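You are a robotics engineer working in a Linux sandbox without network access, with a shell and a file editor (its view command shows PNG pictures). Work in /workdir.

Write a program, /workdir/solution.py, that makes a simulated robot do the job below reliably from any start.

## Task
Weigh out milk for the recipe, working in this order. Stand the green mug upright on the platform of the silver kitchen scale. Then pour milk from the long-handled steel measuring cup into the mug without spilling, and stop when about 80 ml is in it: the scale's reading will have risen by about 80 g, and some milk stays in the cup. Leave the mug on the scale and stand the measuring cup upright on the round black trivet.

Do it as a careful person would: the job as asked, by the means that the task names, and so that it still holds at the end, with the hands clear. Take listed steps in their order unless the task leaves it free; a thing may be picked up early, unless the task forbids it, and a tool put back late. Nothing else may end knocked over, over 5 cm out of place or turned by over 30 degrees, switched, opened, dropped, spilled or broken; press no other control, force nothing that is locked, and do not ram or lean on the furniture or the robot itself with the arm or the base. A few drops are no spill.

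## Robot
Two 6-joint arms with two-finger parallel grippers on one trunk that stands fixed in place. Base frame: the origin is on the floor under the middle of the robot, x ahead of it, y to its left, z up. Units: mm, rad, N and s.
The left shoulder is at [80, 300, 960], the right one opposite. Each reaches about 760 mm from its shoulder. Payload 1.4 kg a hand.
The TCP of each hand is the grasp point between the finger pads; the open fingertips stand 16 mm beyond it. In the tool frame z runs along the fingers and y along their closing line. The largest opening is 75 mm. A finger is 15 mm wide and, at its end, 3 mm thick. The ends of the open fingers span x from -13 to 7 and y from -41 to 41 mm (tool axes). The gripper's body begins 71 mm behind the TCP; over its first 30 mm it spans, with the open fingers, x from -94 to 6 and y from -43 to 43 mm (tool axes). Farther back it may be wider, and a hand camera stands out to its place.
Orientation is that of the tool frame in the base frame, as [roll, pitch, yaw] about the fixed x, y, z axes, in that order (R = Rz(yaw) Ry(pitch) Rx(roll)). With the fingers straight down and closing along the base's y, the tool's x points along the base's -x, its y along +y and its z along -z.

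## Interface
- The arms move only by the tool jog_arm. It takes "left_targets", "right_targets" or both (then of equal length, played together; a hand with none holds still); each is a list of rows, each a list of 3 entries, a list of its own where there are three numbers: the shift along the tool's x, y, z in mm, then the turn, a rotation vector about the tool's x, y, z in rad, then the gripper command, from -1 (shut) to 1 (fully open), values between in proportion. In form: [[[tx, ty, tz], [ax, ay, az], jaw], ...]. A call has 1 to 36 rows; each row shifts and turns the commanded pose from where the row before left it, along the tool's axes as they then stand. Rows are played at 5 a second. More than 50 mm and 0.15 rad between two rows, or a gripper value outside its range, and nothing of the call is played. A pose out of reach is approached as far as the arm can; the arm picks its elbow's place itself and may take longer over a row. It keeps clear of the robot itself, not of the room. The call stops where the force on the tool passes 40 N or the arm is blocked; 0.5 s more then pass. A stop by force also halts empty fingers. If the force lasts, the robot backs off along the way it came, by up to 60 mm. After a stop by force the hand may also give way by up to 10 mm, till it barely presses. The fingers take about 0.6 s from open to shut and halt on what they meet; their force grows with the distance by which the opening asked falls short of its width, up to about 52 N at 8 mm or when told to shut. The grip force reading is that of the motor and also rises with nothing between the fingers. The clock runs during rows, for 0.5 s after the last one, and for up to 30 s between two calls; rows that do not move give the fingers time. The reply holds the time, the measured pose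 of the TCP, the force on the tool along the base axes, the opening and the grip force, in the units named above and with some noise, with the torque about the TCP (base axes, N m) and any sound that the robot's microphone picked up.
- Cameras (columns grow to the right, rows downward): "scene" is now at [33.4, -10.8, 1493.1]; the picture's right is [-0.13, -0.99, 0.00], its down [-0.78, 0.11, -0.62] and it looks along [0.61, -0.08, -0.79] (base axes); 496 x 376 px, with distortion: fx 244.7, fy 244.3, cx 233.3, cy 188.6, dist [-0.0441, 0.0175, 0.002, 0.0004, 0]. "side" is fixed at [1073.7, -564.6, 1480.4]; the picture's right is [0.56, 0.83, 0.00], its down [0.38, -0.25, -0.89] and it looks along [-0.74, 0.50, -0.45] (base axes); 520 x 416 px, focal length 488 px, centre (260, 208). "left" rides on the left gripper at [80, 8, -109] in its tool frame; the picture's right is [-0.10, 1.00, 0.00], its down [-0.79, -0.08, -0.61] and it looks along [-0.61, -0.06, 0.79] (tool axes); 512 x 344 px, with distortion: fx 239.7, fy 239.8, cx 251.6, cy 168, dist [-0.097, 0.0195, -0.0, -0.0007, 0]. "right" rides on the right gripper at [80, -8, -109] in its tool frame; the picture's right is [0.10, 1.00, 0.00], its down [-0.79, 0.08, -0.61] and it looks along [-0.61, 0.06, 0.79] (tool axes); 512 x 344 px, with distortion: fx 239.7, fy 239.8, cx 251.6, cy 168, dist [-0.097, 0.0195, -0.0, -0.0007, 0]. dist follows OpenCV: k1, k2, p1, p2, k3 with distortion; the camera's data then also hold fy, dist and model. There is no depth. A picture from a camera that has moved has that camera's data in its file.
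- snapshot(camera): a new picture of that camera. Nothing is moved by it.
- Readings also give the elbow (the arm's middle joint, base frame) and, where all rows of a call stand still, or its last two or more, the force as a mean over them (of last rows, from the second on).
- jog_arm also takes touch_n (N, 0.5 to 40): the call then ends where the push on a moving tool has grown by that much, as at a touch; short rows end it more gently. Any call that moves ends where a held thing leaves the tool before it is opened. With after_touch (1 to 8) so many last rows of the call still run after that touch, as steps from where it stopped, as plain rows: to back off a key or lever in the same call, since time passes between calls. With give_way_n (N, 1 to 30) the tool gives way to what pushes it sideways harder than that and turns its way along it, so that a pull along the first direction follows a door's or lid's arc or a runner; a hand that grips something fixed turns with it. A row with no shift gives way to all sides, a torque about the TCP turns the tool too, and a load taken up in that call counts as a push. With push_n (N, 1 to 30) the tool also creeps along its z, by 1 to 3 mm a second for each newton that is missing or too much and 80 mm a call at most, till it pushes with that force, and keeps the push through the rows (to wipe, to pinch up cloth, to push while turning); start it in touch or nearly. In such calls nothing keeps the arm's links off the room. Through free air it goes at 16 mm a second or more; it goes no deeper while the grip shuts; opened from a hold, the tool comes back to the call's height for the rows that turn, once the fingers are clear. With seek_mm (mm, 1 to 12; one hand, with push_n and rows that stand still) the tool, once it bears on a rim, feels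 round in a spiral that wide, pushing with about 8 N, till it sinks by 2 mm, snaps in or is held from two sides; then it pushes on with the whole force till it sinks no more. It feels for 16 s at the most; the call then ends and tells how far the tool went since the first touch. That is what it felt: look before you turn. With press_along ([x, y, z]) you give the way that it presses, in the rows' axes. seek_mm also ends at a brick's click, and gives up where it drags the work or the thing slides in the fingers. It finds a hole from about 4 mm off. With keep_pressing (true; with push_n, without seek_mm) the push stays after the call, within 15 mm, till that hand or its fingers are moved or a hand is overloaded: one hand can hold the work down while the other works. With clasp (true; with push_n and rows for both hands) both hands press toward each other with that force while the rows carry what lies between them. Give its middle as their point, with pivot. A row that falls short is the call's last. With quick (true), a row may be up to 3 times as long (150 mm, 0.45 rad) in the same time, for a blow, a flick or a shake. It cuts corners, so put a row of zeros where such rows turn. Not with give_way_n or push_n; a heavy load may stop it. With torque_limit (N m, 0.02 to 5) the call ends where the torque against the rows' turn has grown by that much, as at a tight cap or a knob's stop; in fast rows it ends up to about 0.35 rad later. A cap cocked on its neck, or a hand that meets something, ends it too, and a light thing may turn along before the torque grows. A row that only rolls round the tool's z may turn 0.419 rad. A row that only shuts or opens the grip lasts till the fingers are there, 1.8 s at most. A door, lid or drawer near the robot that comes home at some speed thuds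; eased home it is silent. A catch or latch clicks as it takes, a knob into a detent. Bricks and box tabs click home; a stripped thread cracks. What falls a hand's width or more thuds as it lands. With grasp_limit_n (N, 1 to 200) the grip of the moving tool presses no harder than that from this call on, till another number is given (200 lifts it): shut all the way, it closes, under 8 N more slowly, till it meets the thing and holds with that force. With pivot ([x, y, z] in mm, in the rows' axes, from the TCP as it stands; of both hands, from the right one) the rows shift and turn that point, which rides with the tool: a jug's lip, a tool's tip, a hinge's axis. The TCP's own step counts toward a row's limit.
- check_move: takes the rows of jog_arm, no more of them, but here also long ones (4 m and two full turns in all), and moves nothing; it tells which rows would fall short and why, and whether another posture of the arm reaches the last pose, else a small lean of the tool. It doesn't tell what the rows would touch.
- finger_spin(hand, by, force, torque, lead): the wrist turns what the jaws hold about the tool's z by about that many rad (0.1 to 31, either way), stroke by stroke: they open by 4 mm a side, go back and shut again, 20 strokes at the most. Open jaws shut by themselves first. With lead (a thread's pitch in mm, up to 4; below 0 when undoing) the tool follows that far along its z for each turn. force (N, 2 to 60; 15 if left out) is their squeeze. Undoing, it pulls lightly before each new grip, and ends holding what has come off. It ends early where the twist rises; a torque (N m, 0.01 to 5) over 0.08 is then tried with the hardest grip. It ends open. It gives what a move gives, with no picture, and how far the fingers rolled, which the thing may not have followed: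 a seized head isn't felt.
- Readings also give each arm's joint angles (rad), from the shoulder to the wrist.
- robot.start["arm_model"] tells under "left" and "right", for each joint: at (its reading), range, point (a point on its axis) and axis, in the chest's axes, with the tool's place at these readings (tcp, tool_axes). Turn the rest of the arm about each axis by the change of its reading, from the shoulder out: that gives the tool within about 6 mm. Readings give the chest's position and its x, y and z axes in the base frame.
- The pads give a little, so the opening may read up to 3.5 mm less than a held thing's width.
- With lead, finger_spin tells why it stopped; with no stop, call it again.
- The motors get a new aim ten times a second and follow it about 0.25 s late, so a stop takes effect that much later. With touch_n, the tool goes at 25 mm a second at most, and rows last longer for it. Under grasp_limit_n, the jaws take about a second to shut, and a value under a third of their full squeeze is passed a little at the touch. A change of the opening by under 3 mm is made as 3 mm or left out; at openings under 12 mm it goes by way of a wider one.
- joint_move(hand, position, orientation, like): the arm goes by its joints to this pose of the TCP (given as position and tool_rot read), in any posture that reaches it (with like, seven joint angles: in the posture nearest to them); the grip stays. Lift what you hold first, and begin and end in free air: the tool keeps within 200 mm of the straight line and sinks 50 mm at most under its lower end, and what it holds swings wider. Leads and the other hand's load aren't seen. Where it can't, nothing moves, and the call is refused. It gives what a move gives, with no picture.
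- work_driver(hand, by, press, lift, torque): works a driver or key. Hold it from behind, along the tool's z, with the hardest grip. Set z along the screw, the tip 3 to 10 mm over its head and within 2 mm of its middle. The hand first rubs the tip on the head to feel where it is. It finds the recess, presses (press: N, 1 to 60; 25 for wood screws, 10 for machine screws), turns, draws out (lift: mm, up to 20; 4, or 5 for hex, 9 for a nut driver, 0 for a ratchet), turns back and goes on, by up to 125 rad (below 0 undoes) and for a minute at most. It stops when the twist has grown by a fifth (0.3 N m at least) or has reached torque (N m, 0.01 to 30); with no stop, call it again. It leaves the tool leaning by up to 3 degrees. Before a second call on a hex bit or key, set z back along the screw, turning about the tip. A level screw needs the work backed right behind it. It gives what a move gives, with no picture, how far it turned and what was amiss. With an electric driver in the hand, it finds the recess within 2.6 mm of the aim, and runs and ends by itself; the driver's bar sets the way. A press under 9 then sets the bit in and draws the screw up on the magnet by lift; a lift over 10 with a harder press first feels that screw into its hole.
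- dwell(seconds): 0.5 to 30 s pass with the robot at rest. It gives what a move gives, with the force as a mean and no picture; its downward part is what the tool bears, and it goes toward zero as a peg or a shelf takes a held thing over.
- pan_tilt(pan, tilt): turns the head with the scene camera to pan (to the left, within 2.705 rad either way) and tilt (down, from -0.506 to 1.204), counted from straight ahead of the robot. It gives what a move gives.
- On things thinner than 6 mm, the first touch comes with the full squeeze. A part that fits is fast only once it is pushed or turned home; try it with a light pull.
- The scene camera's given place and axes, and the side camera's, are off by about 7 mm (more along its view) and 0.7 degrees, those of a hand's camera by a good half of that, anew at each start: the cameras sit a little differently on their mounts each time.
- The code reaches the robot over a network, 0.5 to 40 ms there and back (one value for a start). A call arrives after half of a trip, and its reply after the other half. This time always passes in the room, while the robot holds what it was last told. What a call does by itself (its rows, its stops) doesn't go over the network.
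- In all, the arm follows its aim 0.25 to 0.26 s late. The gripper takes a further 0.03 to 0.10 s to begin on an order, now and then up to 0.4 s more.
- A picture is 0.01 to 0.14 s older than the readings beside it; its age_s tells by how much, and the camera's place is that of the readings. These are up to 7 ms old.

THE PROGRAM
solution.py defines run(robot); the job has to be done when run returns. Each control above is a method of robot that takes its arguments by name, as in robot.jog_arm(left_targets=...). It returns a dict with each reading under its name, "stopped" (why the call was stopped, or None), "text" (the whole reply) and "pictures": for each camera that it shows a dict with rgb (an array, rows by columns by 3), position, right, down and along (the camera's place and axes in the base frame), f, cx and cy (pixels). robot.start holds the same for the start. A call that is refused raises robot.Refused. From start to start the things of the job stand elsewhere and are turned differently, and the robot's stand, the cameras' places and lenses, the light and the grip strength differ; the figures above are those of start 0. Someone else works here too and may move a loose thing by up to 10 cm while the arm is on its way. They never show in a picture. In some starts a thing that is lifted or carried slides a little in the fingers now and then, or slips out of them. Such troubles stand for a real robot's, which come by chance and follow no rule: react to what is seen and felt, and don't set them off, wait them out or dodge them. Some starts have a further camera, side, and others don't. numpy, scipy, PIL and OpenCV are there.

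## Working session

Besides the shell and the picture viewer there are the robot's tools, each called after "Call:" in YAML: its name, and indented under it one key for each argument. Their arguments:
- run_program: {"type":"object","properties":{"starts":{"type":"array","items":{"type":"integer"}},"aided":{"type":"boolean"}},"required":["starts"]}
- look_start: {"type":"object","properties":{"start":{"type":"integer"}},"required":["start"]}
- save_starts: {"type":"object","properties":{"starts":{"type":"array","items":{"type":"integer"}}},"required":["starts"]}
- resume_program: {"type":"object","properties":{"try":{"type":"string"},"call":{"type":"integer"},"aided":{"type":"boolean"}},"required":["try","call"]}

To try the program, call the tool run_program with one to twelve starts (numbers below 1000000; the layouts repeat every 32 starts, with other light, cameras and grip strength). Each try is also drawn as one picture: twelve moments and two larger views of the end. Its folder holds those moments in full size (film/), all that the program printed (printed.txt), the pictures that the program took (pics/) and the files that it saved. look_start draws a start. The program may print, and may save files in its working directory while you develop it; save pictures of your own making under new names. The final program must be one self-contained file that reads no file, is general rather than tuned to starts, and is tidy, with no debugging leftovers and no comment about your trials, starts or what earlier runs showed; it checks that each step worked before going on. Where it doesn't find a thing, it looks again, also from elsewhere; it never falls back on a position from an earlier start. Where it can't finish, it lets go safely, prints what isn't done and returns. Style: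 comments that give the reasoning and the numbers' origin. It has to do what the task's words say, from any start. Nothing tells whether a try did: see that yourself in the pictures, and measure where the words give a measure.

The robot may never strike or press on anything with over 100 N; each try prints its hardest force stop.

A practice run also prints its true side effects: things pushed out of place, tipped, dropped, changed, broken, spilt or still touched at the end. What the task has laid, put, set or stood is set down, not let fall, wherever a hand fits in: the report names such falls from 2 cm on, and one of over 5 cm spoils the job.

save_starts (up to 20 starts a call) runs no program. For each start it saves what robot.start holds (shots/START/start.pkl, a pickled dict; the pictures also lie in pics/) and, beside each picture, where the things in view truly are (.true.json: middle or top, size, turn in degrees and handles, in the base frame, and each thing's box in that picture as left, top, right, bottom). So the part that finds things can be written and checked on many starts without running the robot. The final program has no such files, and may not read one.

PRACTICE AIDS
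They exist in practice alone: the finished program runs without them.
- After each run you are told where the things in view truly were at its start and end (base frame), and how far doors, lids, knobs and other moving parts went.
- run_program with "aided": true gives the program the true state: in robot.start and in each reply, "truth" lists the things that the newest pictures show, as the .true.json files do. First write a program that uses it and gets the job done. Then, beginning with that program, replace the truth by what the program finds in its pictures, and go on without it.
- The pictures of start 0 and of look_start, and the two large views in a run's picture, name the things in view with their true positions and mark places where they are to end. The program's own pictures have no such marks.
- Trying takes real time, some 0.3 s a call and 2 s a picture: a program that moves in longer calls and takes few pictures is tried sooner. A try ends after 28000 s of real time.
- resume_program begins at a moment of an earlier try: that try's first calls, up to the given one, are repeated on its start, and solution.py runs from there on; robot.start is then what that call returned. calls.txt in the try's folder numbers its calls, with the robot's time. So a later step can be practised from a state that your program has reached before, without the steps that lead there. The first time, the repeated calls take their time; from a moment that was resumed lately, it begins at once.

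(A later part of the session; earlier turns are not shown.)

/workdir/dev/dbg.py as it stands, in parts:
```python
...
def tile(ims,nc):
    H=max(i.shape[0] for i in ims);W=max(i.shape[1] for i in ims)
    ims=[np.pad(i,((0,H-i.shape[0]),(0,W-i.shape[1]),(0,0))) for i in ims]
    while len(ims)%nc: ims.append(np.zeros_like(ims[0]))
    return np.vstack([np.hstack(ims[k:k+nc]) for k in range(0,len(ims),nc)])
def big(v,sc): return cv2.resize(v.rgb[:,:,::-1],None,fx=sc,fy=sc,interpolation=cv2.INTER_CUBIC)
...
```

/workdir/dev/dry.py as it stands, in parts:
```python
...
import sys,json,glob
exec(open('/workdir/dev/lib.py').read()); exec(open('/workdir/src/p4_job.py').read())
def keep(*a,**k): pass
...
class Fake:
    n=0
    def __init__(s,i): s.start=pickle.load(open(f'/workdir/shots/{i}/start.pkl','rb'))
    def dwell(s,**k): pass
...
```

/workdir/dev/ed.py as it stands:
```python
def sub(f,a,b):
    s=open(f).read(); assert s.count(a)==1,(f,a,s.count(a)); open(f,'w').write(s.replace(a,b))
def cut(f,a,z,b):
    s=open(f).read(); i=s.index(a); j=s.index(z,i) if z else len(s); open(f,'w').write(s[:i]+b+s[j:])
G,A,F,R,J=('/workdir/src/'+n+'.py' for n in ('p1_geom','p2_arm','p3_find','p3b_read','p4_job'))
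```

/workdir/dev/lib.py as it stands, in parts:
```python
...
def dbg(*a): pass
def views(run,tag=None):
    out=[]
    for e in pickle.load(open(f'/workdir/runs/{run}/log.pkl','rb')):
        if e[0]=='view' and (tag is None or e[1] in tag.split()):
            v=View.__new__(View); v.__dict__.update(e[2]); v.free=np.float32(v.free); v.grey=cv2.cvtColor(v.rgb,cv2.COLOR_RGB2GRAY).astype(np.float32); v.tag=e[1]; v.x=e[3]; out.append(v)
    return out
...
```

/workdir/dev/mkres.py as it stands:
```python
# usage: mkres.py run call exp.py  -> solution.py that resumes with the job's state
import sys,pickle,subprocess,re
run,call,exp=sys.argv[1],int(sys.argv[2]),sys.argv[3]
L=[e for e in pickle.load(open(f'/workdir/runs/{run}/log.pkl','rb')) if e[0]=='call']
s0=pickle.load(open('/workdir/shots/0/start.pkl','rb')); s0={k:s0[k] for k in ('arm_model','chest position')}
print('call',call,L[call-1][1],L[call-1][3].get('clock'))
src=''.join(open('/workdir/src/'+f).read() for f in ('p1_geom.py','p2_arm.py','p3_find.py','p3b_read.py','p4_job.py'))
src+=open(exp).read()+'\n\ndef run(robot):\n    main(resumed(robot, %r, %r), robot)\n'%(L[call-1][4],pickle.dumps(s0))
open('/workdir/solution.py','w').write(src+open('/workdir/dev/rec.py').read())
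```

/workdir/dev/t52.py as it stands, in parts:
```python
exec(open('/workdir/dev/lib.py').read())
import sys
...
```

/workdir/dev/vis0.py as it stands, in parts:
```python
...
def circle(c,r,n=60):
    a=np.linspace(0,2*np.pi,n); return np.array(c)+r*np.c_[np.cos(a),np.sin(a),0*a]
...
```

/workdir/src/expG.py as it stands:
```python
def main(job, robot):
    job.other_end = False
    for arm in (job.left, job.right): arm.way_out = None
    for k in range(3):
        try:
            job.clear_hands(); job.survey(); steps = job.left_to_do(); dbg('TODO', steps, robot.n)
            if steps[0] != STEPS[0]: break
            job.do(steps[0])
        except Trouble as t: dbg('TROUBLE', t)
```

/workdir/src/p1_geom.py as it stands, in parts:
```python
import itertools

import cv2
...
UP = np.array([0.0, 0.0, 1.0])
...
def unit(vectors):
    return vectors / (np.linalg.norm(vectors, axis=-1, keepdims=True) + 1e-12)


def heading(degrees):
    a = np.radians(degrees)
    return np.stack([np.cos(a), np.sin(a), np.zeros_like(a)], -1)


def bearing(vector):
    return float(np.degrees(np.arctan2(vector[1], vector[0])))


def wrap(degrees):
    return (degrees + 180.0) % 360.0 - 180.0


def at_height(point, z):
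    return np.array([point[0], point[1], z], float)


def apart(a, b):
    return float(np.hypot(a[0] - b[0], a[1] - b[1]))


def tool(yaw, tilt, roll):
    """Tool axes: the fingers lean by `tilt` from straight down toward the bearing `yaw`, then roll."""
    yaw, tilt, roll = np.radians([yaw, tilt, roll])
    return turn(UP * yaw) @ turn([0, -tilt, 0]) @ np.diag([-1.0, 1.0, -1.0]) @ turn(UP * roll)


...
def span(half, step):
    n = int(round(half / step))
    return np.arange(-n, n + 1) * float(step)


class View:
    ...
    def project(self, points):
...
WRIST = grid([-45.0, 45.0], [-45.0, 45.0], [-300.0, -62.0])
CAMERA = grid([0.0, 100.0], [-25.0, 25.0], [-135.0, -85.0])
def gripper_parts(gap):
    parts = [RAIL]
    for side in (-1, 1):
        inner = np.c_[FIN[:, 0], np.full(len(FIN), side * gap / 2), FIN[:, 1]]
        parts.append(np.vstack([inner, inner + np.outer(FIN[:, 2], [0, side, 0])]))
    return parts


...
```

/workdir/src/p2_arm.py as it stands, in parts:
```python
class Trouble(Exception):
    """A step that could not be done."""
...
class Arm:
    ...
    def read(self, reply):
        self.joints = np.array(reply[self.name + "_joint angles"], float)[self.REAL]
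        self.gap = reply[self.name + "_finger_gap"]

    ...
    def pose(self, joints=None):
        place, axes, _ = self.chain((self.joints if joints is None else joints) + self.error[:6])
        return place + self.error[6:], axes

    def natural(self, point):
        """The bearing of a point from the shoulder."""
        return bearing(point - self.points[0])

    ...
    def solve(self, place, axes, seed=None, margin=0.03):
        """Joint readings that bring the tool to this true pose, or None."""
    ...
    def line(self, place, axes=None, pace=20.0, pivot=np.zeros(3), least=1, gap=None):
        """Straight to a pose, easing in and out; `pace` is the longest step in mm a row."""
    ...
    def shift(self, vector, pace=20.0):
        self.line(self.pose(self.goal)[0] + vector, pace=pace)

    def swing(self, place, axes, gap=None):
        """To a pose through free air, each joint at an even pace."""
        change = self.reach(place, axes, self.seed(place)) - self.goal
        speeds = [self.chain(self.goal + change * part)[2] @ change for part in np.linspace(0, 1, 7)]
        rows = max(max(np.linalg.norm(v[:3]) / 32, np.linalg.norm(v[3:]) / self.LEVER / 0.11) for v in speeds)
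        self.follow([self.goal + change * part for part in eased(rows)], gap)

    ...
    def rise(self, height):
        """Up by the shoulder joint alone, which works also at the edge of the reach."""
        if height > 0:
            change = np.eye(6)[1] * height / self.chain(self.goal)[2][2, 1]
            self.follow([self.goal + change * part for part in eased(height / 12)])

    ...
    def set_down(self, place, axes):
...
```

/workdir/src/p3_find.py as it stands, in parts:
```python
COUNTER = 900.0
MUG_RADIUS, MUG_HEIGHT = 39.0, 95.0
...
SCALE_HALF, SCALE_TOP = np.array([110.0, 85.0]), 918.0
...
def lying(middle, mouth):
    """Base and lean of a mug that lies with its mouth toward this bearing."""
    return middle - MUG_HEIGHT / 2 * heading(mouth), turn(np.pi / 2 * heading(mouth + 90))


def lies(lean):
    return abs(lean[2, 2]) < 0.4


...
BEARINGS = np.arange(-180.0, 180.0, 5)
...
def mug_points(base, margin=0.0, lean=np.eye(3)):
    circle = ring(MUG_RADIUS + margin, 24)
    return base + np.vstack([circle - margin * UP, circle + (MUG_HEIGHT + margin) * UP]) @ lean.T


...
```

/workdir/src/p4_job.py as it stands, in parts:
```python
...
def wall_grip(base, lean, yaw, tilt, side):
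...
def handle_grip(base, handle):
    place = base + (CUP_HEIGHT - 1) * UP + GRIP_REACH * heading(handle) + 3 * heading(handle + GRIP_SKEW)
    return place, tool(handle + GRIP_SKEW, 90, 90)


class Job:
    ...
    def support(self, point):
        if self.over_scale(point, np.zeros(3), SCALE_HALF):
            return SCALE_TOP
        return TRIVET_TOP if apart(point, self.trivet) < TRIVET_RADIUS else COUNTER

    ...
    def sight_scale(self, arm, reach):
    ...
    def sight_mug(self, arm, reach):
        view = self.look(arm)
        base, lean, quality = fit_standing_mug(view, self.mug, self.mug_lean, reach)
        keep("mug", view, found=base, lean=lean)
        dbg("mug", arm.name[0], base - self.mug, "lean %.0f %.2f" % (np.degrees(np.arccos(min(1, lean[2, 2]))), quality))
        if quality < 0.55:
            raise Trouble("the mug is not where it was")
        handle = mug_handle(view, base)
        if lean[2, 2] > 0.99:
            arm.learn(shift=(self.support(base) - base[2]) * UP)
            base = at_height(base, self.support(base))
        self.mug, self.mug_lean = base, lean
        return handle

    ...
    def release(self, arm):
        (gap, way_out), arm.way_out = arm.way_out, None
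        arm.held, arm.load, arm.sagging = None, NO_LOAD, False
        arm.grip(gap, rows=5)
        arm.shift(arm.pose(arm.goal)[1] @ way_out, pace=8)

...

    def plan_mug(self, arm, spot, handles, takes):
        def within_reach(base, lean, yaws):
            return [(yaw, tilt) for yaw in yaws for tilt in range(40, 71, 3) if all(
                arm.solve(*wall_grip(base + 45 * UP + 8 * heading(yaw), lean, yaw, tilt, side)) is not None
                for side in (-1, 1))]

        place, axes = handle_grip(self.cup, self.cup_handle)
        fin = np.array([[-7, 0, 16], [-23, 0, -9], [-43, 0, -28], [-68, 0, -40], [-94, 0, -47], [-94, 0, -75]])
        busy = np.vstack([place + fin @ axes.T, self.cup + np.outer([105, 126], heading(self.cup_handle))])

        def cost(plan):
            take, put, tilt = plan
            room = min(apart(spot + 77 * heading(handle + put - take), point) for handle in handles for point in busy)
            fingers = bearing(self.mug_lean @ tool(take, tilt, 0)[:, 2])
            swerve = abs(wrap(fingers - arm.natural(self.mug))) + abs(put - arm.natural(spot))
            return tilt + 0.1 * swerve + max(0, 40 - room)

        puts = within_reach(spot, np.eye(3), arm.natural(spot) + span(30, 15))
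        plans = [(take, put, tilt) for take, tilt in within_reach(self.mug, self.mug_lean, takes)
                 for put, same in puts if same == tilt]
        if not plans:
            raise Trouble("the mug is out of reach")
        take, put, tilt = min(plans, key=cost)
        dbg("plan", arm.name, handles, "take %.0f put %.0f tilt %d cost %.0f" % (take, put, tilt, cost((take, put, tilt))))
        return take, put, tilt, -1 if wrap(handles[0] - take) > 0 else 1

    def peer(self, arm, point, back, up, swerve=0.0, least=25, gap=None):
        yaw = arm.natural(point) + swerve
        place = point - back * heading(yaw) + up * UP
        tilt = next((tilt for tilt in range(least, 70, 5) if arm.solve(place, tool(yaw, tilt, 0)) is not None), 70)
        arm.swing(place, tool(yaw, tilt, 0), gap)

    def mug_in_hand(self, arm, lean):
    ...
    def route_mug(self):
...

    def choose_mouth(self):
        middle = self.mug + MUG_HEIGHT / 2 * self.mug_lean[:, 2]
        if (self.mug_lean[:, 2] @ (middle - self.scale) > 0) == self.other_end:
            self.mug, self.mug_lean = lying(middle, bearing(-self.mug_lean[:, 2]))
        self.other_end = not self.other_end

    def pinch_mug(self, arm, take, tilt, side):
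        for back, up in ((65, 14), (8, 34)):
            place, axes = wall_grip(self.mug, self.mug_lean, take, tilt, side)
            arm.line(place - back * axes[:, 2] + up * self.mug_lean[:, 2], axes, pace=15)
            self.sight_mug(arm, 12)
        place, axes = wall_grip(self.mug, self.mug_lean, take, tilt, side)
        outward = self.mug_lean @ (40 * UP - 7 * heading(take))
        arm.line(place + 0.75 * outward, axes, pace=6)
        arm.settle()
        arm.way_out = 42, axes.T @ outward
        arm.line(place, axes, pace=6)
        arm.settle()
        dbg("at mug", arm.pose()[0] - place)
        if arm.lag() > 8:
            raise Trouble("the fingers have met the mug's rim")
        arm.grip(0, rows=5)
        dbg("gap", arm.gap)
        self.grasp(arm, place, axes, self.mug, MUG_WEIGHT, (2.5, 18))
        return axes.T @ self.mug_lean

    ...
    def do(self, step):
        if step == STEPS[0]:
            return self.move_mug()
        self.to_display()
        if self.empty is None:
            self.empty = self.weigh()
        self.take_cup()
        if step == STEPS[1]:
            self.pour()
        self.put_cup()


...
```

```bash
cd /workdir && cat > /tmp/e1.py <<'EOF'
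exec(open('/workdir/dev/ed.py').read())
cut(J,"    def plan_mug(","    def peer(",'''    def plan_mug(self, arm, spot, handles, takes):
        place, axes = handle_grip(self.cup, self.cup_handle)
        fin = np.array([[-7, 0, 16], [-23, 0, -9], [-43, 0, -28], [-68, 0, -40], [-94, 0, -47], [-94, 0, -75]])
        busy = np.vstack([place + fin @ axes.T, self.cup + np.outer([105, 126], heading(self.cup_handle))])

        def cost(plan):
            take, put, tilt = plan
            room = min(apart(spot + 77 * heading(handle + put - take), point) for handle in handles for point in busy)
            fingers = bearing(self.mug_lean @ tool(take, tilt, 0)[:, 2])
            swerve = abs(wrap(fingers - arm.natural(self.mug))) + abs(put - arm.natural(spot))
            return tilt + 0.1 * swerve + max(0, 40 - room)

        @functools.lru_cache(None)
        def posture(taking, yaw, tilt, side):
            base, lean = (self.mug, self.mug_lean) if taking else (spot, np.eye(3))
            place, axes = wall_grip(base, lean, yaw, tilt, side)
            return arm.solve(place + 45 * UP + 15 * heading(arm.natural(place)), axes, margin=0.2)

        for plan in sorted(itertools.product(takes, arm.natural(spot) + span(30, 15), range(40, 71, 3)), key=cost):
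            take, put, tilt = plan
            side = -1 if wrap(handles[0] - take) > 0 else 1
            if posture(True, take, tilt, side) is not None and posture(False, put, tilt, side) is not None:
                dbg("plan", arm.name, handles, "take %.0f put %.0f tilt %d cost %.0f" % (take, put, tilt, cost(plan)))
                return take, put, tilt, side
        raise Trouble("the mug is out of reach")

''')
sub(G,"import itertools\n","import functools\nimport itertools\n")
EOF
cp -r src /tmp/src_before && python3 /tmp/e1.py && cat > dev/t60.py <<'EOF'
# coverage of the righting plan
import sys
exec(open('/workdir/dev/lib.py').read()); exec(open('/workdir/src/p4_job.py').read())
class Fake:
    def __init__(s,i): s.start=pickle.load(open(f'/workdir/shots/{i}/start.pkl','rb'))
J=Job(Fake(1))
for S,mid in (((565,0),(531,-135)),((620,-100),(600,-240)),((620,150),(590,10)),((570,50),(410,20))):
    J.scale=np.r_[S,918.]; J.cup=at_height(J.scale+[89,166.5,0],900); J.cup_handle=-90.; J.trivet=np.array([450,400,918.])
    print('scale',S,'mug',mid)
    for m in range(-180,180,30):
        J.mug,J.mug_lean=lying(np.r_[mid,939.],m); arm,spot=J.route_mug(); row=[]
        for psi in (-90,-70,-50,-30,30,50,70,90):
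            ok=''
            for tilt in range(40,71,6):
                side=np.sign(psi); place,axes=wall_grip(J.mug,J.mug_lean,m+psi,tilt,side)
                q=arm.solve(place+45*UP+15*heading(arm.natural(place)),axes,margin=0.2)
                if q is not None: ok='%d:%s'%(tilt,np.degrees(q[3:]).astype(int).tolist()); break
            if ok: row.append('%d|%s'%(psi,ok.replace(' ','')))
        print(' ',m,arm.name[0],' '.join(row))
EOF
python3 dev/t60.py
```

```text
scale (565, 0) mug (531, -135)
  -180 r -90|40:[-65,68,-89]
  -150 r -90|40:[-61,22,-90] 90|40:[-65,125,90]
  -120 r 70|40:[-39,74,101] 90|40:[-64,77,90]
  -90 r 30|40:[42,38,86] 50|40:[10,38,87] 70|40:[-22,37,88] 90|40:[-55,37,90]
  -60 r 50|52:[67,33,52] 70|40:[56,13,40] 90|52:[-46,18,90]
  -30 r 
  0 r 
  30 r 
  60 r 
  90 r -90|58:[-44,163,-89] -70|52:[46,161,-45] -50|64:[64,140,-51]
  120 r -90|40:[-52,152,-89] -70|40:[-11,150,-81] -50|40:[26,148,-76] -30|40:[63,144,-73]
  150 r -90|40:[-62,115,-89] -70|40:[-37,117,-98] -50|40:[-13,121,-106]
scale (620, -100) mug (600, -240)
  -180 r -90|40:[-61,48,-89] 90|40:[-58,150,90]
  -150 r 90|40:[-62,104,90]
  -120 r 50|40:[-6,55,104] 70|40:[-31,58,97] 90|40:[-57,60,90]
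  -90 r 50|40:[44,30,72] 70|40:[0,26,79] 90|40:[-43,25,90]
  -60 r 70|64:[33,26,58] 90|58:[-32,13,90]
  -30 r 
  0 r 
  30 r 
  60 r -90|70:[-30,165,-90]
  90 r -90|46:[-38,161,-89] -70|40:[40,162,-58] -50|58:[55,138,-65]
  120 r -90|40:[-52,135,-89] -70|40:[-22,136,-92] -50|40:[7,136,-93] -30|40:[39,137,-94]
  150 r -90|40:[-60,95,-89] -70|40:[-38,98,-103]
scale (620, 150) mug (590, 10)
  -180 l 70|40:[-33,86,-106] 90|40:[-55,82,-90]
  -150 l 30|40:[36,131,-106] 50|40:[5,127,-102] 70|40:[-21,125,-96] 90|40:[-47,123,-90]
  -120 l 50|70:[44,119,-80] 70|46:[17,149,-78] 90|40:[-27,157,-90]
  -90 l 90|70:[-17,156,-90]
  -60 l 
  -30 l 
  0 l 
  30 l 
  60 l -90|40:[-24,19,89] -70|52:[14,34,78]
  90 l -90|40:[-46,52,89] -70|40:[-19,51,95] -50|40:[8,49,99] -30|40:[43,46,103]
  120 r -90|40:[-21,159,-90] -70|52:[15,144,-79]
  150 r -90|40:[-45,125,-89] -70|40:[-19,126,-95] -50|40:[9,129,-100] -30|40:[45,132,-104]
scale (570, 50) mug (410, 20)
  -180 l 70|40:[-41,105,-102] 90|40:[-67,101,-90]
  -150 l 30|40:[35,141,-85] 50|40:[5,142,-86] 70|40:[-26,143,-88] 90|40:[-61,143,-90]
  -120 l 30|64:[70,126,-59] 50|46:[63,151,-45] 70|40:[44,166,-38] 90|52:[-53,162,-90]
  -90 l 70|70:[47,159,-33]
  -60 l 
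  -30 l 
  0 l 
  30 l -90|64:[-52,17,89] -70|52:[51,16,33] -50|58:[70,34,39]
  60 l -90|40:[-57,22,89] -70|40:[-10,24,76] -50|40:[28,29,69] -30|40:[61,34,66]
  90 l -90|40:[-65,58,89] -70|40:[-38,57,97] -50|40:[-12,53,103]
  120 l -90|40:[-68,108,89]
  150 l -90|40:[-66,157,89] 90|40:[-67,49,-90]
```

```bash
cd /workdir && cp /tmp/src_before/p1_geom.py /tmp/src_before/p4_job.py src/ && sed -n '/    def plan_mug/,/    # The measuring cup/p' src_bak3/p4_job.py
```

```text
    def plan_mug(self, arm, handle, spot):
        def least_tilt(base, lean, yaw):
            above = base + 45 * UP + 8 * heading(yaw)
            return next((tilt for tilt in range(34, 72, 3) if all(
                arm.solve(*wall_grip(above, lean, yaw, tilt, side)) is not None for side in (-1, 1))), 99)

        place, axes = handle_grip(self.cup, self.cup_handle)
        fin = np.array([[-7, 0, 16], [-23, 0, -9], [-43, 0, -28], [-68, 0, -40], [-94, 0, -47], [-94, 0, -75]])
        busy = np.vstack([place + fin @ axes.T, self.cup + np.outer([105, 126], heading(self.cup_handle))])
        takes = {yaw: least_tilt(self.mug, self.mug_lean, yaw) for yaw in arm.natural(self.mug) + span(45, 15)}
        puts = {yaw: least_tilt(spot, np.eye(3), yaw) for yaw in arm.natural(spot) + span(30, 15)}

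        def cost(pair):
            take, put = pair
            room = min(apart(spot + 77 * heading(handle + put - take), point) for point in busy)
            swerve = abs(take - arm.natural(self.mug)) + abs(put - arm.natural(spot))
            return max(takes[take], puts[put], 40) + 0.1 * swerve + max(0, 40 - room)

        take, put = min(itertools.product(takes, puts), key=cost)
        dbg("plan", arm.name, "handle %.0f take %.0f put %.0f final %.0f" % (handle, take, put, wrap(handle + put - take)), takes[take], puts[put], "%.0f" % cost((take, put)))
        if max(takes[take], puts[put]) == 99:
            raise Trouble("the mug is out of reach")
        return take, put, max(takes[take], puts[put], 40), -1 if wrap(handle - take) > 0 else 1

    def peer(self, arm, point, back, up, swerve=0.0, least=25, gap=None):
        yaw = arm.natural(point) + swerve
        place = point - back * heading(yaw) + up * UP
        tilt = next((tilt for tilt in range(least, 70, 5) if arm.solve(place, tool(yaw, tilt, 0)) is not None), 70)
        arm.swing(place, tool(yaw, tilt, 0), gap)

    def mug_in_hand(self, arm, lean):
        view, (place, axes) = arm.look(False), arm.pose()
        base, _, quality = fit_mug(view, place + axes @ arm.held, 24, 24, axes @ lean, loose=True)
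        keep("held", view, found=base, lean=_)
        dbg("held", arm.gap, base - place - axes @ arm.held, "%.0f %.2f" % (np.degrees(np.arccos(_[2, 2])), quality))
        if arm.gap < 2 * SHUT:
            raise Trouble("the mug has slipped out")
        if quality > 0.55:
            arm.held = axes.T @ (base - place)

    def route_mug(self):
        beside = at_height(self.on_scale([-40, np.copysign(165, self.mug[1] - self.scale[1]), 0]), COUNTER)
        for spot in (self.on_scale(MUG_SPOT), beside):
            stretch = {arm: max(apart(arm.points[0], point) for point in (self.mug, spot))
                       for arm in (self.left, self.right)}
            arm = min(stretch, key=stretch.get)
            if stretch[arm] < 630:
                break
        return arm, spot

    def move_mug(self):
        arm, spot = self.route_mug()
        self.peer(arm, self.scale, 175, 170, gap=48)
        self.sight_scale(arm, 30)
        at_scale = arm.error.copy()
        self.peer(arm, self.mug, 110, 170)
        handle = BEARINGS[np.argmax(self.mug_handle + self.sight_mug(arm, 35))]
        take, put, tilt, side = self.plan_mug(arm, handle, spot)
        for back, up in ((65, 14), (8, 34)):
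            place, axes = wall_grip(self.mug, self.mug_lean, take, tilt, side)
            arm.line(place - back * axes[:, 2] + up * self.mug_lean[:, 2], axes, pace=15)
            self.sight_mug(arm, 12)
        place, axes = wall_grip(self.mug, self.mug_lean, take, tilt, side)
        arm.line(place + 30 * self.mug_lean[:, 2] - 5 * heading(take), axes, pace=6)
        arm.settle()
        arm.engaged = True
        arm.line(place, axes, pace=6)
        arm.settle()
        dbg("at mug", arm.pose()[0] - place)
        if arm.lag() > 8:
            raise Trouble("the fingers have met the mug's rim")
        arm.grip(0, rows=5)
        dbg("gap", arm.gap)
        self.grasp(arm, place, axes, self.mug, MUG_WEIGHT, (2.5, 18))
        lean = axes.T @ self.mug_lean
        axes = tool(take, tilt, 0)
        arm.line(at_height(self.mug, SCALE_TOP + 24) - axes @ arm.held, axes, pace=10, pivot=arm.held)
        self.mug_in_hand(arm, lean)
        low = SCALE_TOP + 12 - (arm.pose()[0] + axes @ arm.held)[2]
        if low > 0:
            arm.rise(low + 6)
        arm.error = at_scale
        axes = tool(put, tilt, 0)
        arm.line(at_height(spot, SCALE_TOP + 22) - axes @ arm.held, axes, pace=15)
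        self.mug_in_hand(arm, lean)
        arm.line(spot + 18 * UP - axes @ arm.held, pace=8)
        arm.set_down(spot - axes @ arm.held, axes)
        self.release(arm)

    # The measuring cup
```

```bash
cd /workdir && cat > /tmp/e2.py <<'EOF'
exec(open('/workdir/dev/ed.py').read())
old=open('/workdir/src_bak3/p4_job.py').read()
cut(J,"    def plan_mug(","    def peer(",old[old.index("    def plan_mug("):old.index("    def peer(")])
cut(J,"    def choose_mouth(","    def pinch_mug(","")
cut(J,"    def move_mug(","    # The measuring cup",'''    def stand_mug(self, arm, spot, axes, lean):
        self.mug_in_hand(arm, lean)
        arm.line(spot + 18 * UP - axes @ arm.held, pace=8)
        arm.set_down(spot - axes @ arm.held, axes)
        self.release(arm)

    def move_mug(self):
        arm, spot = self.route_mug()
        self.peer(arm, self.scale, 175, 170, gap=48)
        self.sight_scale(arm, 30)
        at_scale = arm.error.copy()
        self.peer(arm, self.mug, 110, 170)
        handle = BEARINGS[np.argmax(self.mug_handle + self.sight_mug(arm, 35))]
        take, put, tilt, side = self.plan_mug(arm, handle, spot)
        lean = self.pinch_mug(arm, take, tilt, side)
        axes = tool(take, tilt, 0)
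        arm.line(at_height(self.mug, SCALE_TOP + 24) - axes @ arm.held, axes, pace=10, pivot=arm.held)
        self.mug_in_hand(arm, lean)
        low = SCALE_TOP + 12 - (arm.pose()[0] + axes @ arm.held)[2]
        if low > 0:
            arm.rise(low + 6)
        arm.error = at_scale
        axes = tool(put, tilt, 0)
        arm.line(at_height(spot, SCALE_TOP + 22) - axes @ arm.held, axes, pace=15)
        self.stand_mug(arm, spot, axes, lean)

    def plan_righting(self, middle):
        for mouth in bearing(self.mug_lean[:, 2]) + np.array([0, 180]):
            pass

    def right_mug(self):
        pass

''')
cut(J,"    def plan_righting(","    # The measuring cup",'''    def plan_righting(self, spot):
        mouth = bearing(self.mug_lean[:, 2])
        for tilt, slant, side, arm in itertools.product(range(46, 71, 6), (70, 50, 90), (-1, 1), (self.left, self.right)):
            place, axes = wall_grip(self.mug, self.mug_lean, mouth + side * slant, tilt, side)
            put = arm.natural(spot)
            poses = ((place, axes), (place - 65 * axes[:, 2] + 70 * UP, axes),
                     wall_grip(spot + 50 * UP, np.eye(3), put, tilt, side))
            if all(arm.solve(*pose, margin=0.25) is not None for pose in poses):
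                dbg("righting", arm.name, "mouth %.0f slant %d tilt %d" % (mouth, side * slant, tilt))
                return arm, (mouth + side * slant, tilt, side), poses[1], poses[2][1]
        raise Trouble("the fallen mug is out of reach")

    def right_mug(self):
        middle = mug_middle(self.mug, self.mug_lean)
        if (self.mug_lean[:, 2] @ (middle - self.scale) > 0) == self.other_end:
            self.mug, self.mug_lean = lying(middle, bearing(-self.mug_lean[:, 2]))
        self.other_end = not self.other_end
        spot = at_height(middle + 15 * unit(middle - self.scale), COUNTER)
        arm, grip, approach, axes = self.plan_righting(spot)
        self.peer(arm, spot, 110, 170, gap=48)
        self.sight_mug(arm, 35)
        upright = arm.error.copy()
        arm.swing(*approach)
        self.sight_mug(arm, 35)
        lean = self.pinch_mug(arm, *grip)
        self.other_end = False
        arm.shift(55 * UP, pace=10)
        arm.error = upright
        arm.line(spot + 50 * UP - axes @ arm.held, axes, pace=12, pivot=mug_middle(arm.held, lean))
        self.stand_mug(arm, spot, axes, lean)

''')
sub(J,"            return self.move_mug()\n","            return self.right_mug() if lies(self.mug_lean) else self.move_mug()\n")
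sub(F,"def lies(lean):","def mug_middle(base, lean):\n    return base + MUG_HEIGHT / 2 * lean[:, 2]\n\n\ndef lies(lean):")
sub(J,'''            base = at_height(base, self.support(base))
        self.mug, self.mug_lean = base, lean
''','''            base = at_height(base, self.support(base))
        self.mug, self.mug_lean = base, lean
''')
EOF
python3 /tmp/e2.py && cat > dev/t60.py <<'EOF'
# coverage of the righting plan
import sys
exec(open('/workdir/dev/lib.py').read()); exec(open('/workdir/src/p4_job.py').read())
class Fake:
    def __init__(s,i): s.start=pickle.load(open(f'/workdir/shots/{i}/start.pkl','rb'))
J=Job(Fake(1))
for S,mid in (((565,0),(531,-135)),((620,-100),(600,-240)),((620,150),(590,10)),((570,50),(410,20))):
    J.scale=np.r_[S,918.]; J.cup=at_height(J.scale+[89,166.5,0],900); J.cup_handle=-90.; J.trivet=np.array([450,400,918.])
    print('scale',S,'mug',mid); mid=np.r_[mid,939.]
    for m in range(-200,-20,20):
        J.mug,J.mug_lean=lying(mid,m); spot=at_height(mid,900)
        try: arm,grip,app,axes=J.plan_righting(spot)
        except Trouble: print(' ',m,'none'); continue
        P=[]; arm.follow=lambda path,gap=None:(P.extend(path),setattr(arm,'goal',path[-1]))
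        place,A=wall_grip(J.mug,J.mug_lean,*grip); held=A.T@(J.mug-place); lean=A.T@J.mug_lean
        try:
            J.peer(arm,spot,110,170); P.clear(); arm.swing(*app); n=len(P)
            low=min(min((arm.pose(q)[0]+part@arm.pose(q)[1].T)[:,2].min() for part in gripper_parts(48)+[WRIST,CAMERA]) for q in P)
            arm.line(place,A); lowg=min((place+part@A.T)[:,2].min() for part in gripper_parts(48)+[WRIST,CAMERA]); arm.shift(55*UP); P.clear(); arm.line(spot+50*UP-axes@held,axes,pace=12,pivot=mug_middle(held,lean))
            print(' ',m,arm.name[0],'slant %d tilt %d'%(grip[0]-m if abs(grip[0]-m)<180 else grip[0]-m-360,grip[1]),'swing rows',n,'low %.0f %.0f'%(low,lowg),'rows',len(P),'maxstep %.2f'%np.abs(np.diff(P,axis=0)).max(),np.degrees(P[0]).astype(int),np.degrees(P[-1]).astype(int))
        except Trouble as t: print(' ',m,t)
EOF
python3 dev/t60.py
```

```text
scale (565, 0) mug (531, -135)
  -200 r slant -70 tilt 46 swing rows 32 low 1001 915 rows 76 maxstep 0.04 [  30    5  134  -35   96 -102] [14 19 78 35 86 -3]
  -180 l slant 90 tilt 58 swing rows 29 low 978 925 rows 69 maxstep 0.04 [ 46  34 105 -50  78 -89] [39 51 34 35 86 -1]
  -160 l slant 70 tilt 58 swing rows 28 low 1009 920 rows 69 maxstep 0.04 [ 54  38  84 -14 107 -95] [39 51 34 35 86 -1]
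  -140 l slant 70 tilt 58 swing rows 27 low 1009 920 rows 64 maxstep 0.04 [ 58  52  58   1 130 -86] [39 51 34 35 86 -1]
  -120 r slant 70 tilt 46 swing rows 32 low 1001 915 rows 75 maxstep 0.04 [  7   5 133 -35  81 102] [23 19 78 35 93  3]
  -100 r slant 70 tilt 46 swing rows 32 low 1001 915 rows 69 maxstep 0.04 [  0  15 121 -29  55  93] [23 19 78 35 93  3]
  -80 r slant 70 tilt 46 swing rows 30 low 1001 915 rows 65 maxstep 0.03 [ -3  27 101 -12  33  81] [23 19 78 35 93  3]
  -60 r slant 70 tilt 52 swing rows 24 low 1005 918 rows 62 maxstep 0.03 [-3 39 76 17 23 61] [24 15 87 24 93  2]
  -40 r slant 70 tilt 70 swing rows 22 low 1013 923 rows 63 maxstep 0.03 [-1 44 65 28 25 51] [ 23   7 109  -7  94   1]
scale (620, -100) mug (600, -240)
  -200 r slant -90 tilt 64 swing rows 38 low 960 924 rows 73 maxstep 0.03 [  0  19 130 -60  45 -89] [ 2 18 91  5 86 -1]
  -180 r slant -90 tilt 46 swing rows 39 low 960 926 rows 80 maxstep 0.04 [ -4  19 129 -59  39 -89] [ 2 31 61 40 86 -2]
  -160 r slant 90 tilt 46 swing rows 37 low 963 926 rows 78 maxstep 0.04 [ 13  17 132 -60 129  89] [10 31 61 40 93  2]
  -140 r slant 90 tilt 70 swing rows 38 low 959 922 rows 71 maxstep 0.03 [ 11  20 130 -60 131  89] [10 17 98 -5 93  1]
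  -120 r slant 70 tilt 46 swing rows 32 low 1001 915 rows 71 maxstep 0.04 [ -9  19 116 -29  65  97] [10 31 61 40 93  2]
  -100 r slant 70 tilt 46 swing rows 31 low 1001 915 rows 66 maxstep 0.04 [-13  30  97 -16  42  88] [10 31 61 40 93  2]
  -80 r slant 70 tilt 46 swing rows 26 low 1001 915 rows 63 maxstep 0.03 [-14  46  66  14  24  69] [10 31 61 40 93  2]
  -60 r slant 70 tilt 64 swing rows 23 low 1012 922 rows 62 maxstep 0.03 [-13  54  48  31  26  57] [10 18 91  5 93  1]
  -40 none
scale (620, 150) mug (590, 10)
  -200 r slant -70 tilt 52 swing rows 29 low 1005 918 rows 72 maxstep 0.04 [ 40  29 100 -23 100 -99] [26 48 35 43 87 -2]
  -180 r slant -90 tilt 52 swing rows 32 low 974 925 rows 72 maxstep 0.04 [ 30  28 115 -54  68 -89] [26 48 35 43 87 -2]
  -160 l slant 70 tilt 52 swing rows 29 low 1005 918 rows 73 maxstep 0.04 [  38   26  104  -25   98 -100] [24 44 43 39 87 -2]
  -140 l slant 70 tilt 52 swing rows 29 low 1005 918 rows 67 maxstep 0.04 [ 44  36  88 -15 122 -92] [24 44 43 39 87 -2]
  -120 l slant 70 tilt 52 swing rows 27 low 1005 918 rows 64 maxstep 0.04 [ 47  52  57   6 143 -80] [24 44 43 39 87 -2]
  -100 r slant 70 tilt 52 swing rows 29 low 1005 918 rows 72 maxstep 0.04 [ 20  29 100 -23  80  99] [34 48 35 43 92  2]
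  -80 r slant 70 tilt 52 swing rows 29 low 1005 918 rows 67 maxstep 0.04 [ 14  39  83 -13  56  91] [34 48 35 43 92  2]
  -60 r slant 70 tilt 52 swing rows 27 low 1005 918 rows 63 maxstep 0.05 [12 56 49 11 35 79] [34 48 35 43 92  2]
  -40 r slant 90 tilt 64 swing rows 34 low 994 924 rows 63 maxstep 0.04 [ 11  64  50 -24  25  89] [34 35 66 13 93  1]
scale (570, 50) mug (410, 20)
  -200 r slant -70 tilt 46 swing rows 32 low 1001 915 rows 69 maxstep 0.04 [ 63  11 125 -29 128 -92] [37 14 86 33 86 -3]
  -180 r slant -70 tilt 46 swing rows 32 low 1001 915 rows 75 maxstep 0.04 [  56    1  138  -35  101 -101] [37 14 86 33 86 -3]
  -160 l slant 70 tilt 46 swing rows 33 low 1001 915 rows 70 maxstep 0.04 [ 60   4 134 -31 125 -93] [33  8 93 32 86 -3]
  -140 l slant 70 tilt 46 swing rows 30 low 1001 915 rows 65 maxstep 0.03 [ 64  16 116 -16 147 -80] [33  8 93 32 86 -3]
  -120 l slant 70 tilt 52 swing rows 23 low 1005 918 rows 63 maxstep 0.03 [ 63  27  95  11 157 -60] [ 33   4 100  22  85  -3]
  -100 r slant 70 tilt 46 swing rows 32 low 1001 915 rows 76 maxstep 0.04 [ 31   0 140 -36  85 103] [47 14 86 33 93  3]
  -80 r slant 70 tilt 46 swing rows 33 low 1001 915 rows 70 maxstep 0.04 [ 22   8 129 -31  57  94] [47 14 86 33 93  3]
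  -60 r slant 70 tilt 46 swing rows 30 low 1001 915 rows 65 maxstep 0.04 [ 18  20 111 -16  35  83] [47 14 86 33 93  3]
  -40 r slant 70 tilt 52 swing rows 25 low 1005 918 rows 63 maxstep 0.03 [18 31 90  9 24 64] [47  9 94 23 94  3]
```

```bash
cd /workdir && sed -i 's/(70, 50, 90), (-1, 1)/(75, 55, 90), (-1, 1)/' src/p4_job.py && python3 dev/mkres.py 028_start1 27 src/expG.py && python3 -m py_compile solution.py
```

```text
call 27 jog_arm 54.8
```

Call:
resume_program:
  try: "028_start1"
  call: 27

```text
start 1: the program ran to its end; ended at 185 s after 65 calls; force stops 0; side effects: none; picture: runs/039_start1/film.png
truly, at the start (base frame, mm): mug middle [483.0, -186.0, 947.0], turned 17.0 degrees; kitchen scale pan top [588.0, 0.0, 918.0], turned -90.0 degrees; measuring cup middle [659.0, 123.0, 926.0], turned -90.0 degrees; trivet top [449.0, 315.0, 918.0], turned -35.0 degrees; trivet middle [449.0, 315.0, 909.0], turned -35.0 degrees; top right drawer unit drawer middle [559.0, -150.0, 781.0], slid to 0.0 (shut 0.0, open 475.0); kitchen scale tare button middle [484.0, -55.0, 919.0], slid to -0.0 (shut 0.0, open 2.0); second right drawer unit drawer middle [559.0, -150.0, 637.0], slid to 0.0 (shut 0.0, open 475.0); right base cupboard door middle [359.0, 251.0, 511.0], turned to 0.0 degrees (shut 0.0, open 108.0); crumb tub middle [722.0, 425.0, 926.0], turned -73.0 degrees
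truly, at the end (base frame, mm): mug middle [540.0, -220.0, 947.0], turned 7.0 degrees; kitchen scale pan top [588.0, 0.0, 918.0], turned -90.0 degrees; measuring cup middle [659.0, 123.0, 926.0], turned -90.0 degrees; trivet top [449.0, 315.0, 918.0], turned -35.0 degrees; kitchen scale tare button middle [484.0, -55.0, 919.0], slid to -0.0 (shut 0.0, open 2.0); kitchen scale middle [570.0, 0.0, 909.0], turned -90.0 degrees; top right drawer unit drawer middle [559.0, -150.0, 781.0], slid to 0.0 (shut 0.0, open 475.0); trivet middle [449.0, 315.0, 909.0], turned -35.0 degrees; second right drawer unit drawer middle [559.0, -150.0, 637.0], slid to 0.0 (shut 0.0, open 475.0)
truly, parts that move: top right drawer unit drawer slides from 0 (shut) to 475 (open) mm: 0 at the start, 0 to 0 on the way, 0 at the end; kitchen scale tare button slides from 0 (shut) to 2 (open) mm: -0 at the start, -0 to -0 on the way, -0 at the end; second right drawer unit drawer slides from 0 (shut) to 475 (open) mm: 0 at the start, 0 to 0 on the way, 0 at the end; right base cupboard door turns from 0 (shut) to 108 (open) degrees: 0 at the start, 0 to 0 on the way, 0 at the end
```

```bash
cd /workdir && cat runs/039_start1/dbg.txt | cut -c1-140 | grep -v "^ sq\|^down\|^  trivet\|^  cup\|^  scale"
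```

```text
  mug [ 553.3 -186.6  900. ] 0.47
  lying [ 532.8 -135.4  933.7] [ -0.1 -99.4  10.9] 0.97
TODO ['stand the mug on the scale', 'pour the milk', 'stand the measuring cup on the trivet'] 4
righting right mouth -90 slant 75 tilt 46
mug r [14.2 10.8  1.9] lean 88 0.96
mug r [ 6.6 -2.   6.8] lean 89 0.89
mug r [ 3.1 -4.1  4. ] lean 89 0.54
TROUBLE the mug is not where it was
  mug [ 553.8 -186.3  900. ] 0.47
  lying [ 532.4 -135.5  933.7] [  0.  -99.4  11. ] 0.97
TODO ['stand the mug on the scale', 'pour the milk', 'stand the measuring cup on the trivet'] 15
righting right mouth 90 slant -75 tilt 58
mug r [22.6 10.3 -0.4] lean 92 0.97
mug r [-2.4  1.6  3.8] lean 90 0.86
mug r [10.1 -2.2  0.7] lean 92 0.73
mug r [-3.1  3.6  5.7] lean 92 0.66
at mug [-0.  -0.1  4.8]
gap 0.0
TROUBLE the right hand has no proper hold
  mug [ 548.9 -206.3  900. ] 0.48
  lying [ 539.2 -156.1  937.7] [-13.9 -99.    2.8] 0.96
TODO ['stand the mug on the scale', 'pour the milk', 'stand the measuring cup on the trivet'] 43
righting right mouth -98 slant 75 tilt 46
mug r [17.5  8.  -1.9] lean 89 0.96
mug r [ 5.  -1.6  4.2] lean 89 0.90
mug r [ 1.7 -1.3  0.6] lean 89 0.71
mug r [1.8 0.4 1.8] lean 89 0.58
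at mug [ 0.2  0.1 -0.5]
gap 7.4
held 7.3 [ 2.9 -0.3 -3.4] 2 0.89
low [3.1 0.4 6.2]
```

View /workdir/runs/039_start1/film.png

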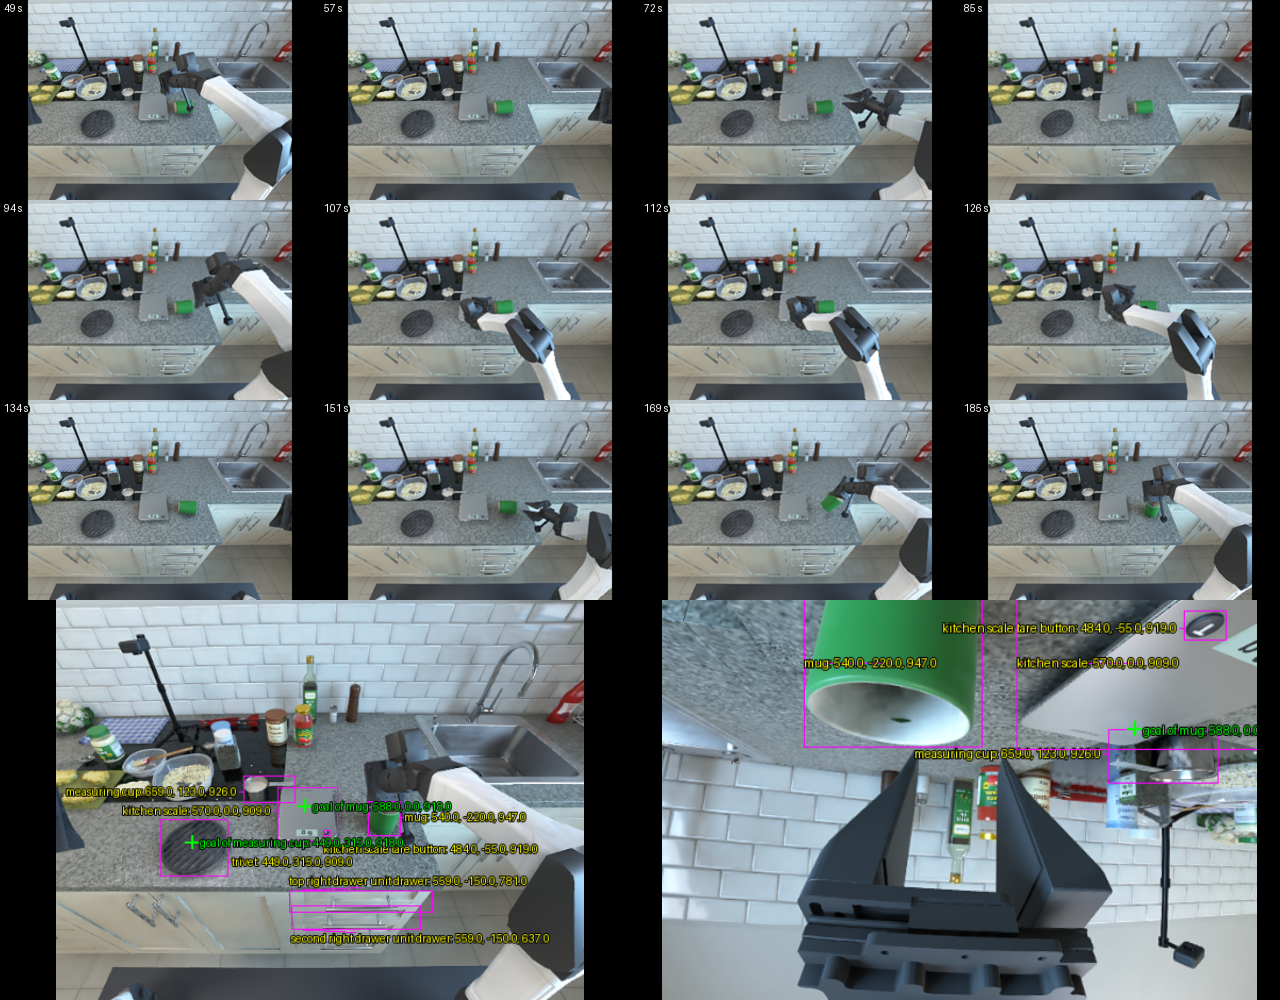

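```bash
cd /workdir && cat dev/dbg.py; cat > dev/t61.py <<'EOF'
exec(open('/workdir/dev/lib.py').read())
import sys
ims=[]
for v in views(sys.argv[1],'mug'):
    im=big(v,0.9); 
    P=v.project(mug_points(v.x['found'],0,v.x['lean']))*0.9
    for p in P: cv2.circle(im,tuple(np.int32(p)),1,(0,0,255),-1)
    ims.append(im)
cv2.imwrite('/workdir/dev/a.png',tile(ims,4))
EOF
python3 dev/t61.py 039_start1
```

```text
import pickle
np.set_printoptions(precision=2,suppress=True,linewidth=200)
def draw(im,cam,X,col,sc=1,closed=True):
    if closed: X=np.vstack([X,X[:1]])
    uv=cam.project(X); ok=((X-cam.place)@cam.axes[:,2]>10)&(np.abs(uv)<2000).all(1)
    for i in range(len(uv)-1):
        if ok[i] and ok[i+1]: cv2.line(im,tuple(np.int32(((uv[i]+.5)*sc-.5)*16)),tuple(np.int32(((uv[i+1]+.5)*sc-.5)*16)),col,1,cv2.LINE_AA,4)
def rect(c,a,b):
    P=np.array([[a,b,0],[-a,b,0],[-a,-b,0],[a,-b,0],[a,b,0]])
    return np.array(c)+np.vstack([np.linspace(P[i],P[i+1],20) for i in range(4)])
def tile(ims,nc):
    H=max(i.shape[0] for i in ims);W=max(i.shape[1] for i in ims)
    ims=[np.pad(i,((0,H-i.shape[0]),(0,W-i.shape[1]),(0,0))) for i in ims]
    while len(ims)%nc: ims.append(np.zeros_like(ims[0]))
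    return np.vstack([np.hstack(ims[k:k+nc]) for k in range(0,len(ims),nc)])
def big(v,sc): return cv2.resize(v.rgb[:,:,::-1],None,fx=sc,fy=sc,interpolation=cv2.INTER_CUBIC)
def rectify(cam,o,ex,ey,xr,yr,ppm):
    xs=np.arange(xr[0],xr[1],1/ppm); ys=np.arange(yr[0],yr[1],1/ppm)
    X=np.array(o)+xs[None,:,None]*np.array(ex)+ys[:,None,None]*np.array(ey)
    uv=cam.project(X).astype(np.float32)
    return cv2.remap(cam.rgb,uv[...,0],uv[...,1],cv2.INTER_CUBIC)
def gridim(im,xr,yr,ppm,step=10):
    im=im[:,:,::-1].copy(); ov=im.copy()
    for x in range(int(np.ceil(xr[0]/step))*step,int(xr[1]),step):
        u=int((x-xr[0])*ppm); cv2.line(ov,(u,0),(u,im.shape[0]),(0,0,255) if x==0 else (0,255,255),1)
    for y in range(int(np.ceil(yr[0]/step))*step,int(yr[1]),step):
        v=int((y-yr[0])*ppm); cv2.line(ov,(0,v),(im.shape[1],v),(0,0,255) if y==0 else (0,255,255),1)
    im=cv2.addWeighted(im,0.8,ov,0.2,0)
    for x in range(int(np.ceil(xr[0]/step/2))*step*2,int(xr[1]),step*2): cv2.putText(im,str(x),(int((x-xr[0])*ppm),10),0,0.35,(0,0,255))
    for y in range(int(np.ceil(yr[0]/step/2))*step*2,int(yr[1]),step*2): cv2.putText(im,str(y),(0,int((y-yr[0])*ppm)),0,0.35,(0,0,255))
    return im
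def hand_view(entry,name):
    _,tag,r,H=entry; v=View(r['pictures'][name]); h=H[name]
    p=np.array(h[name+'_position']); R=Rotation.from_euler('xyz',h[name+'_tool_rot']).as_matrix()
    for part in gripper_parts(h[name+'_finger_gap']): v.hide(p+part@R.T,8)
    return v,p,R
```

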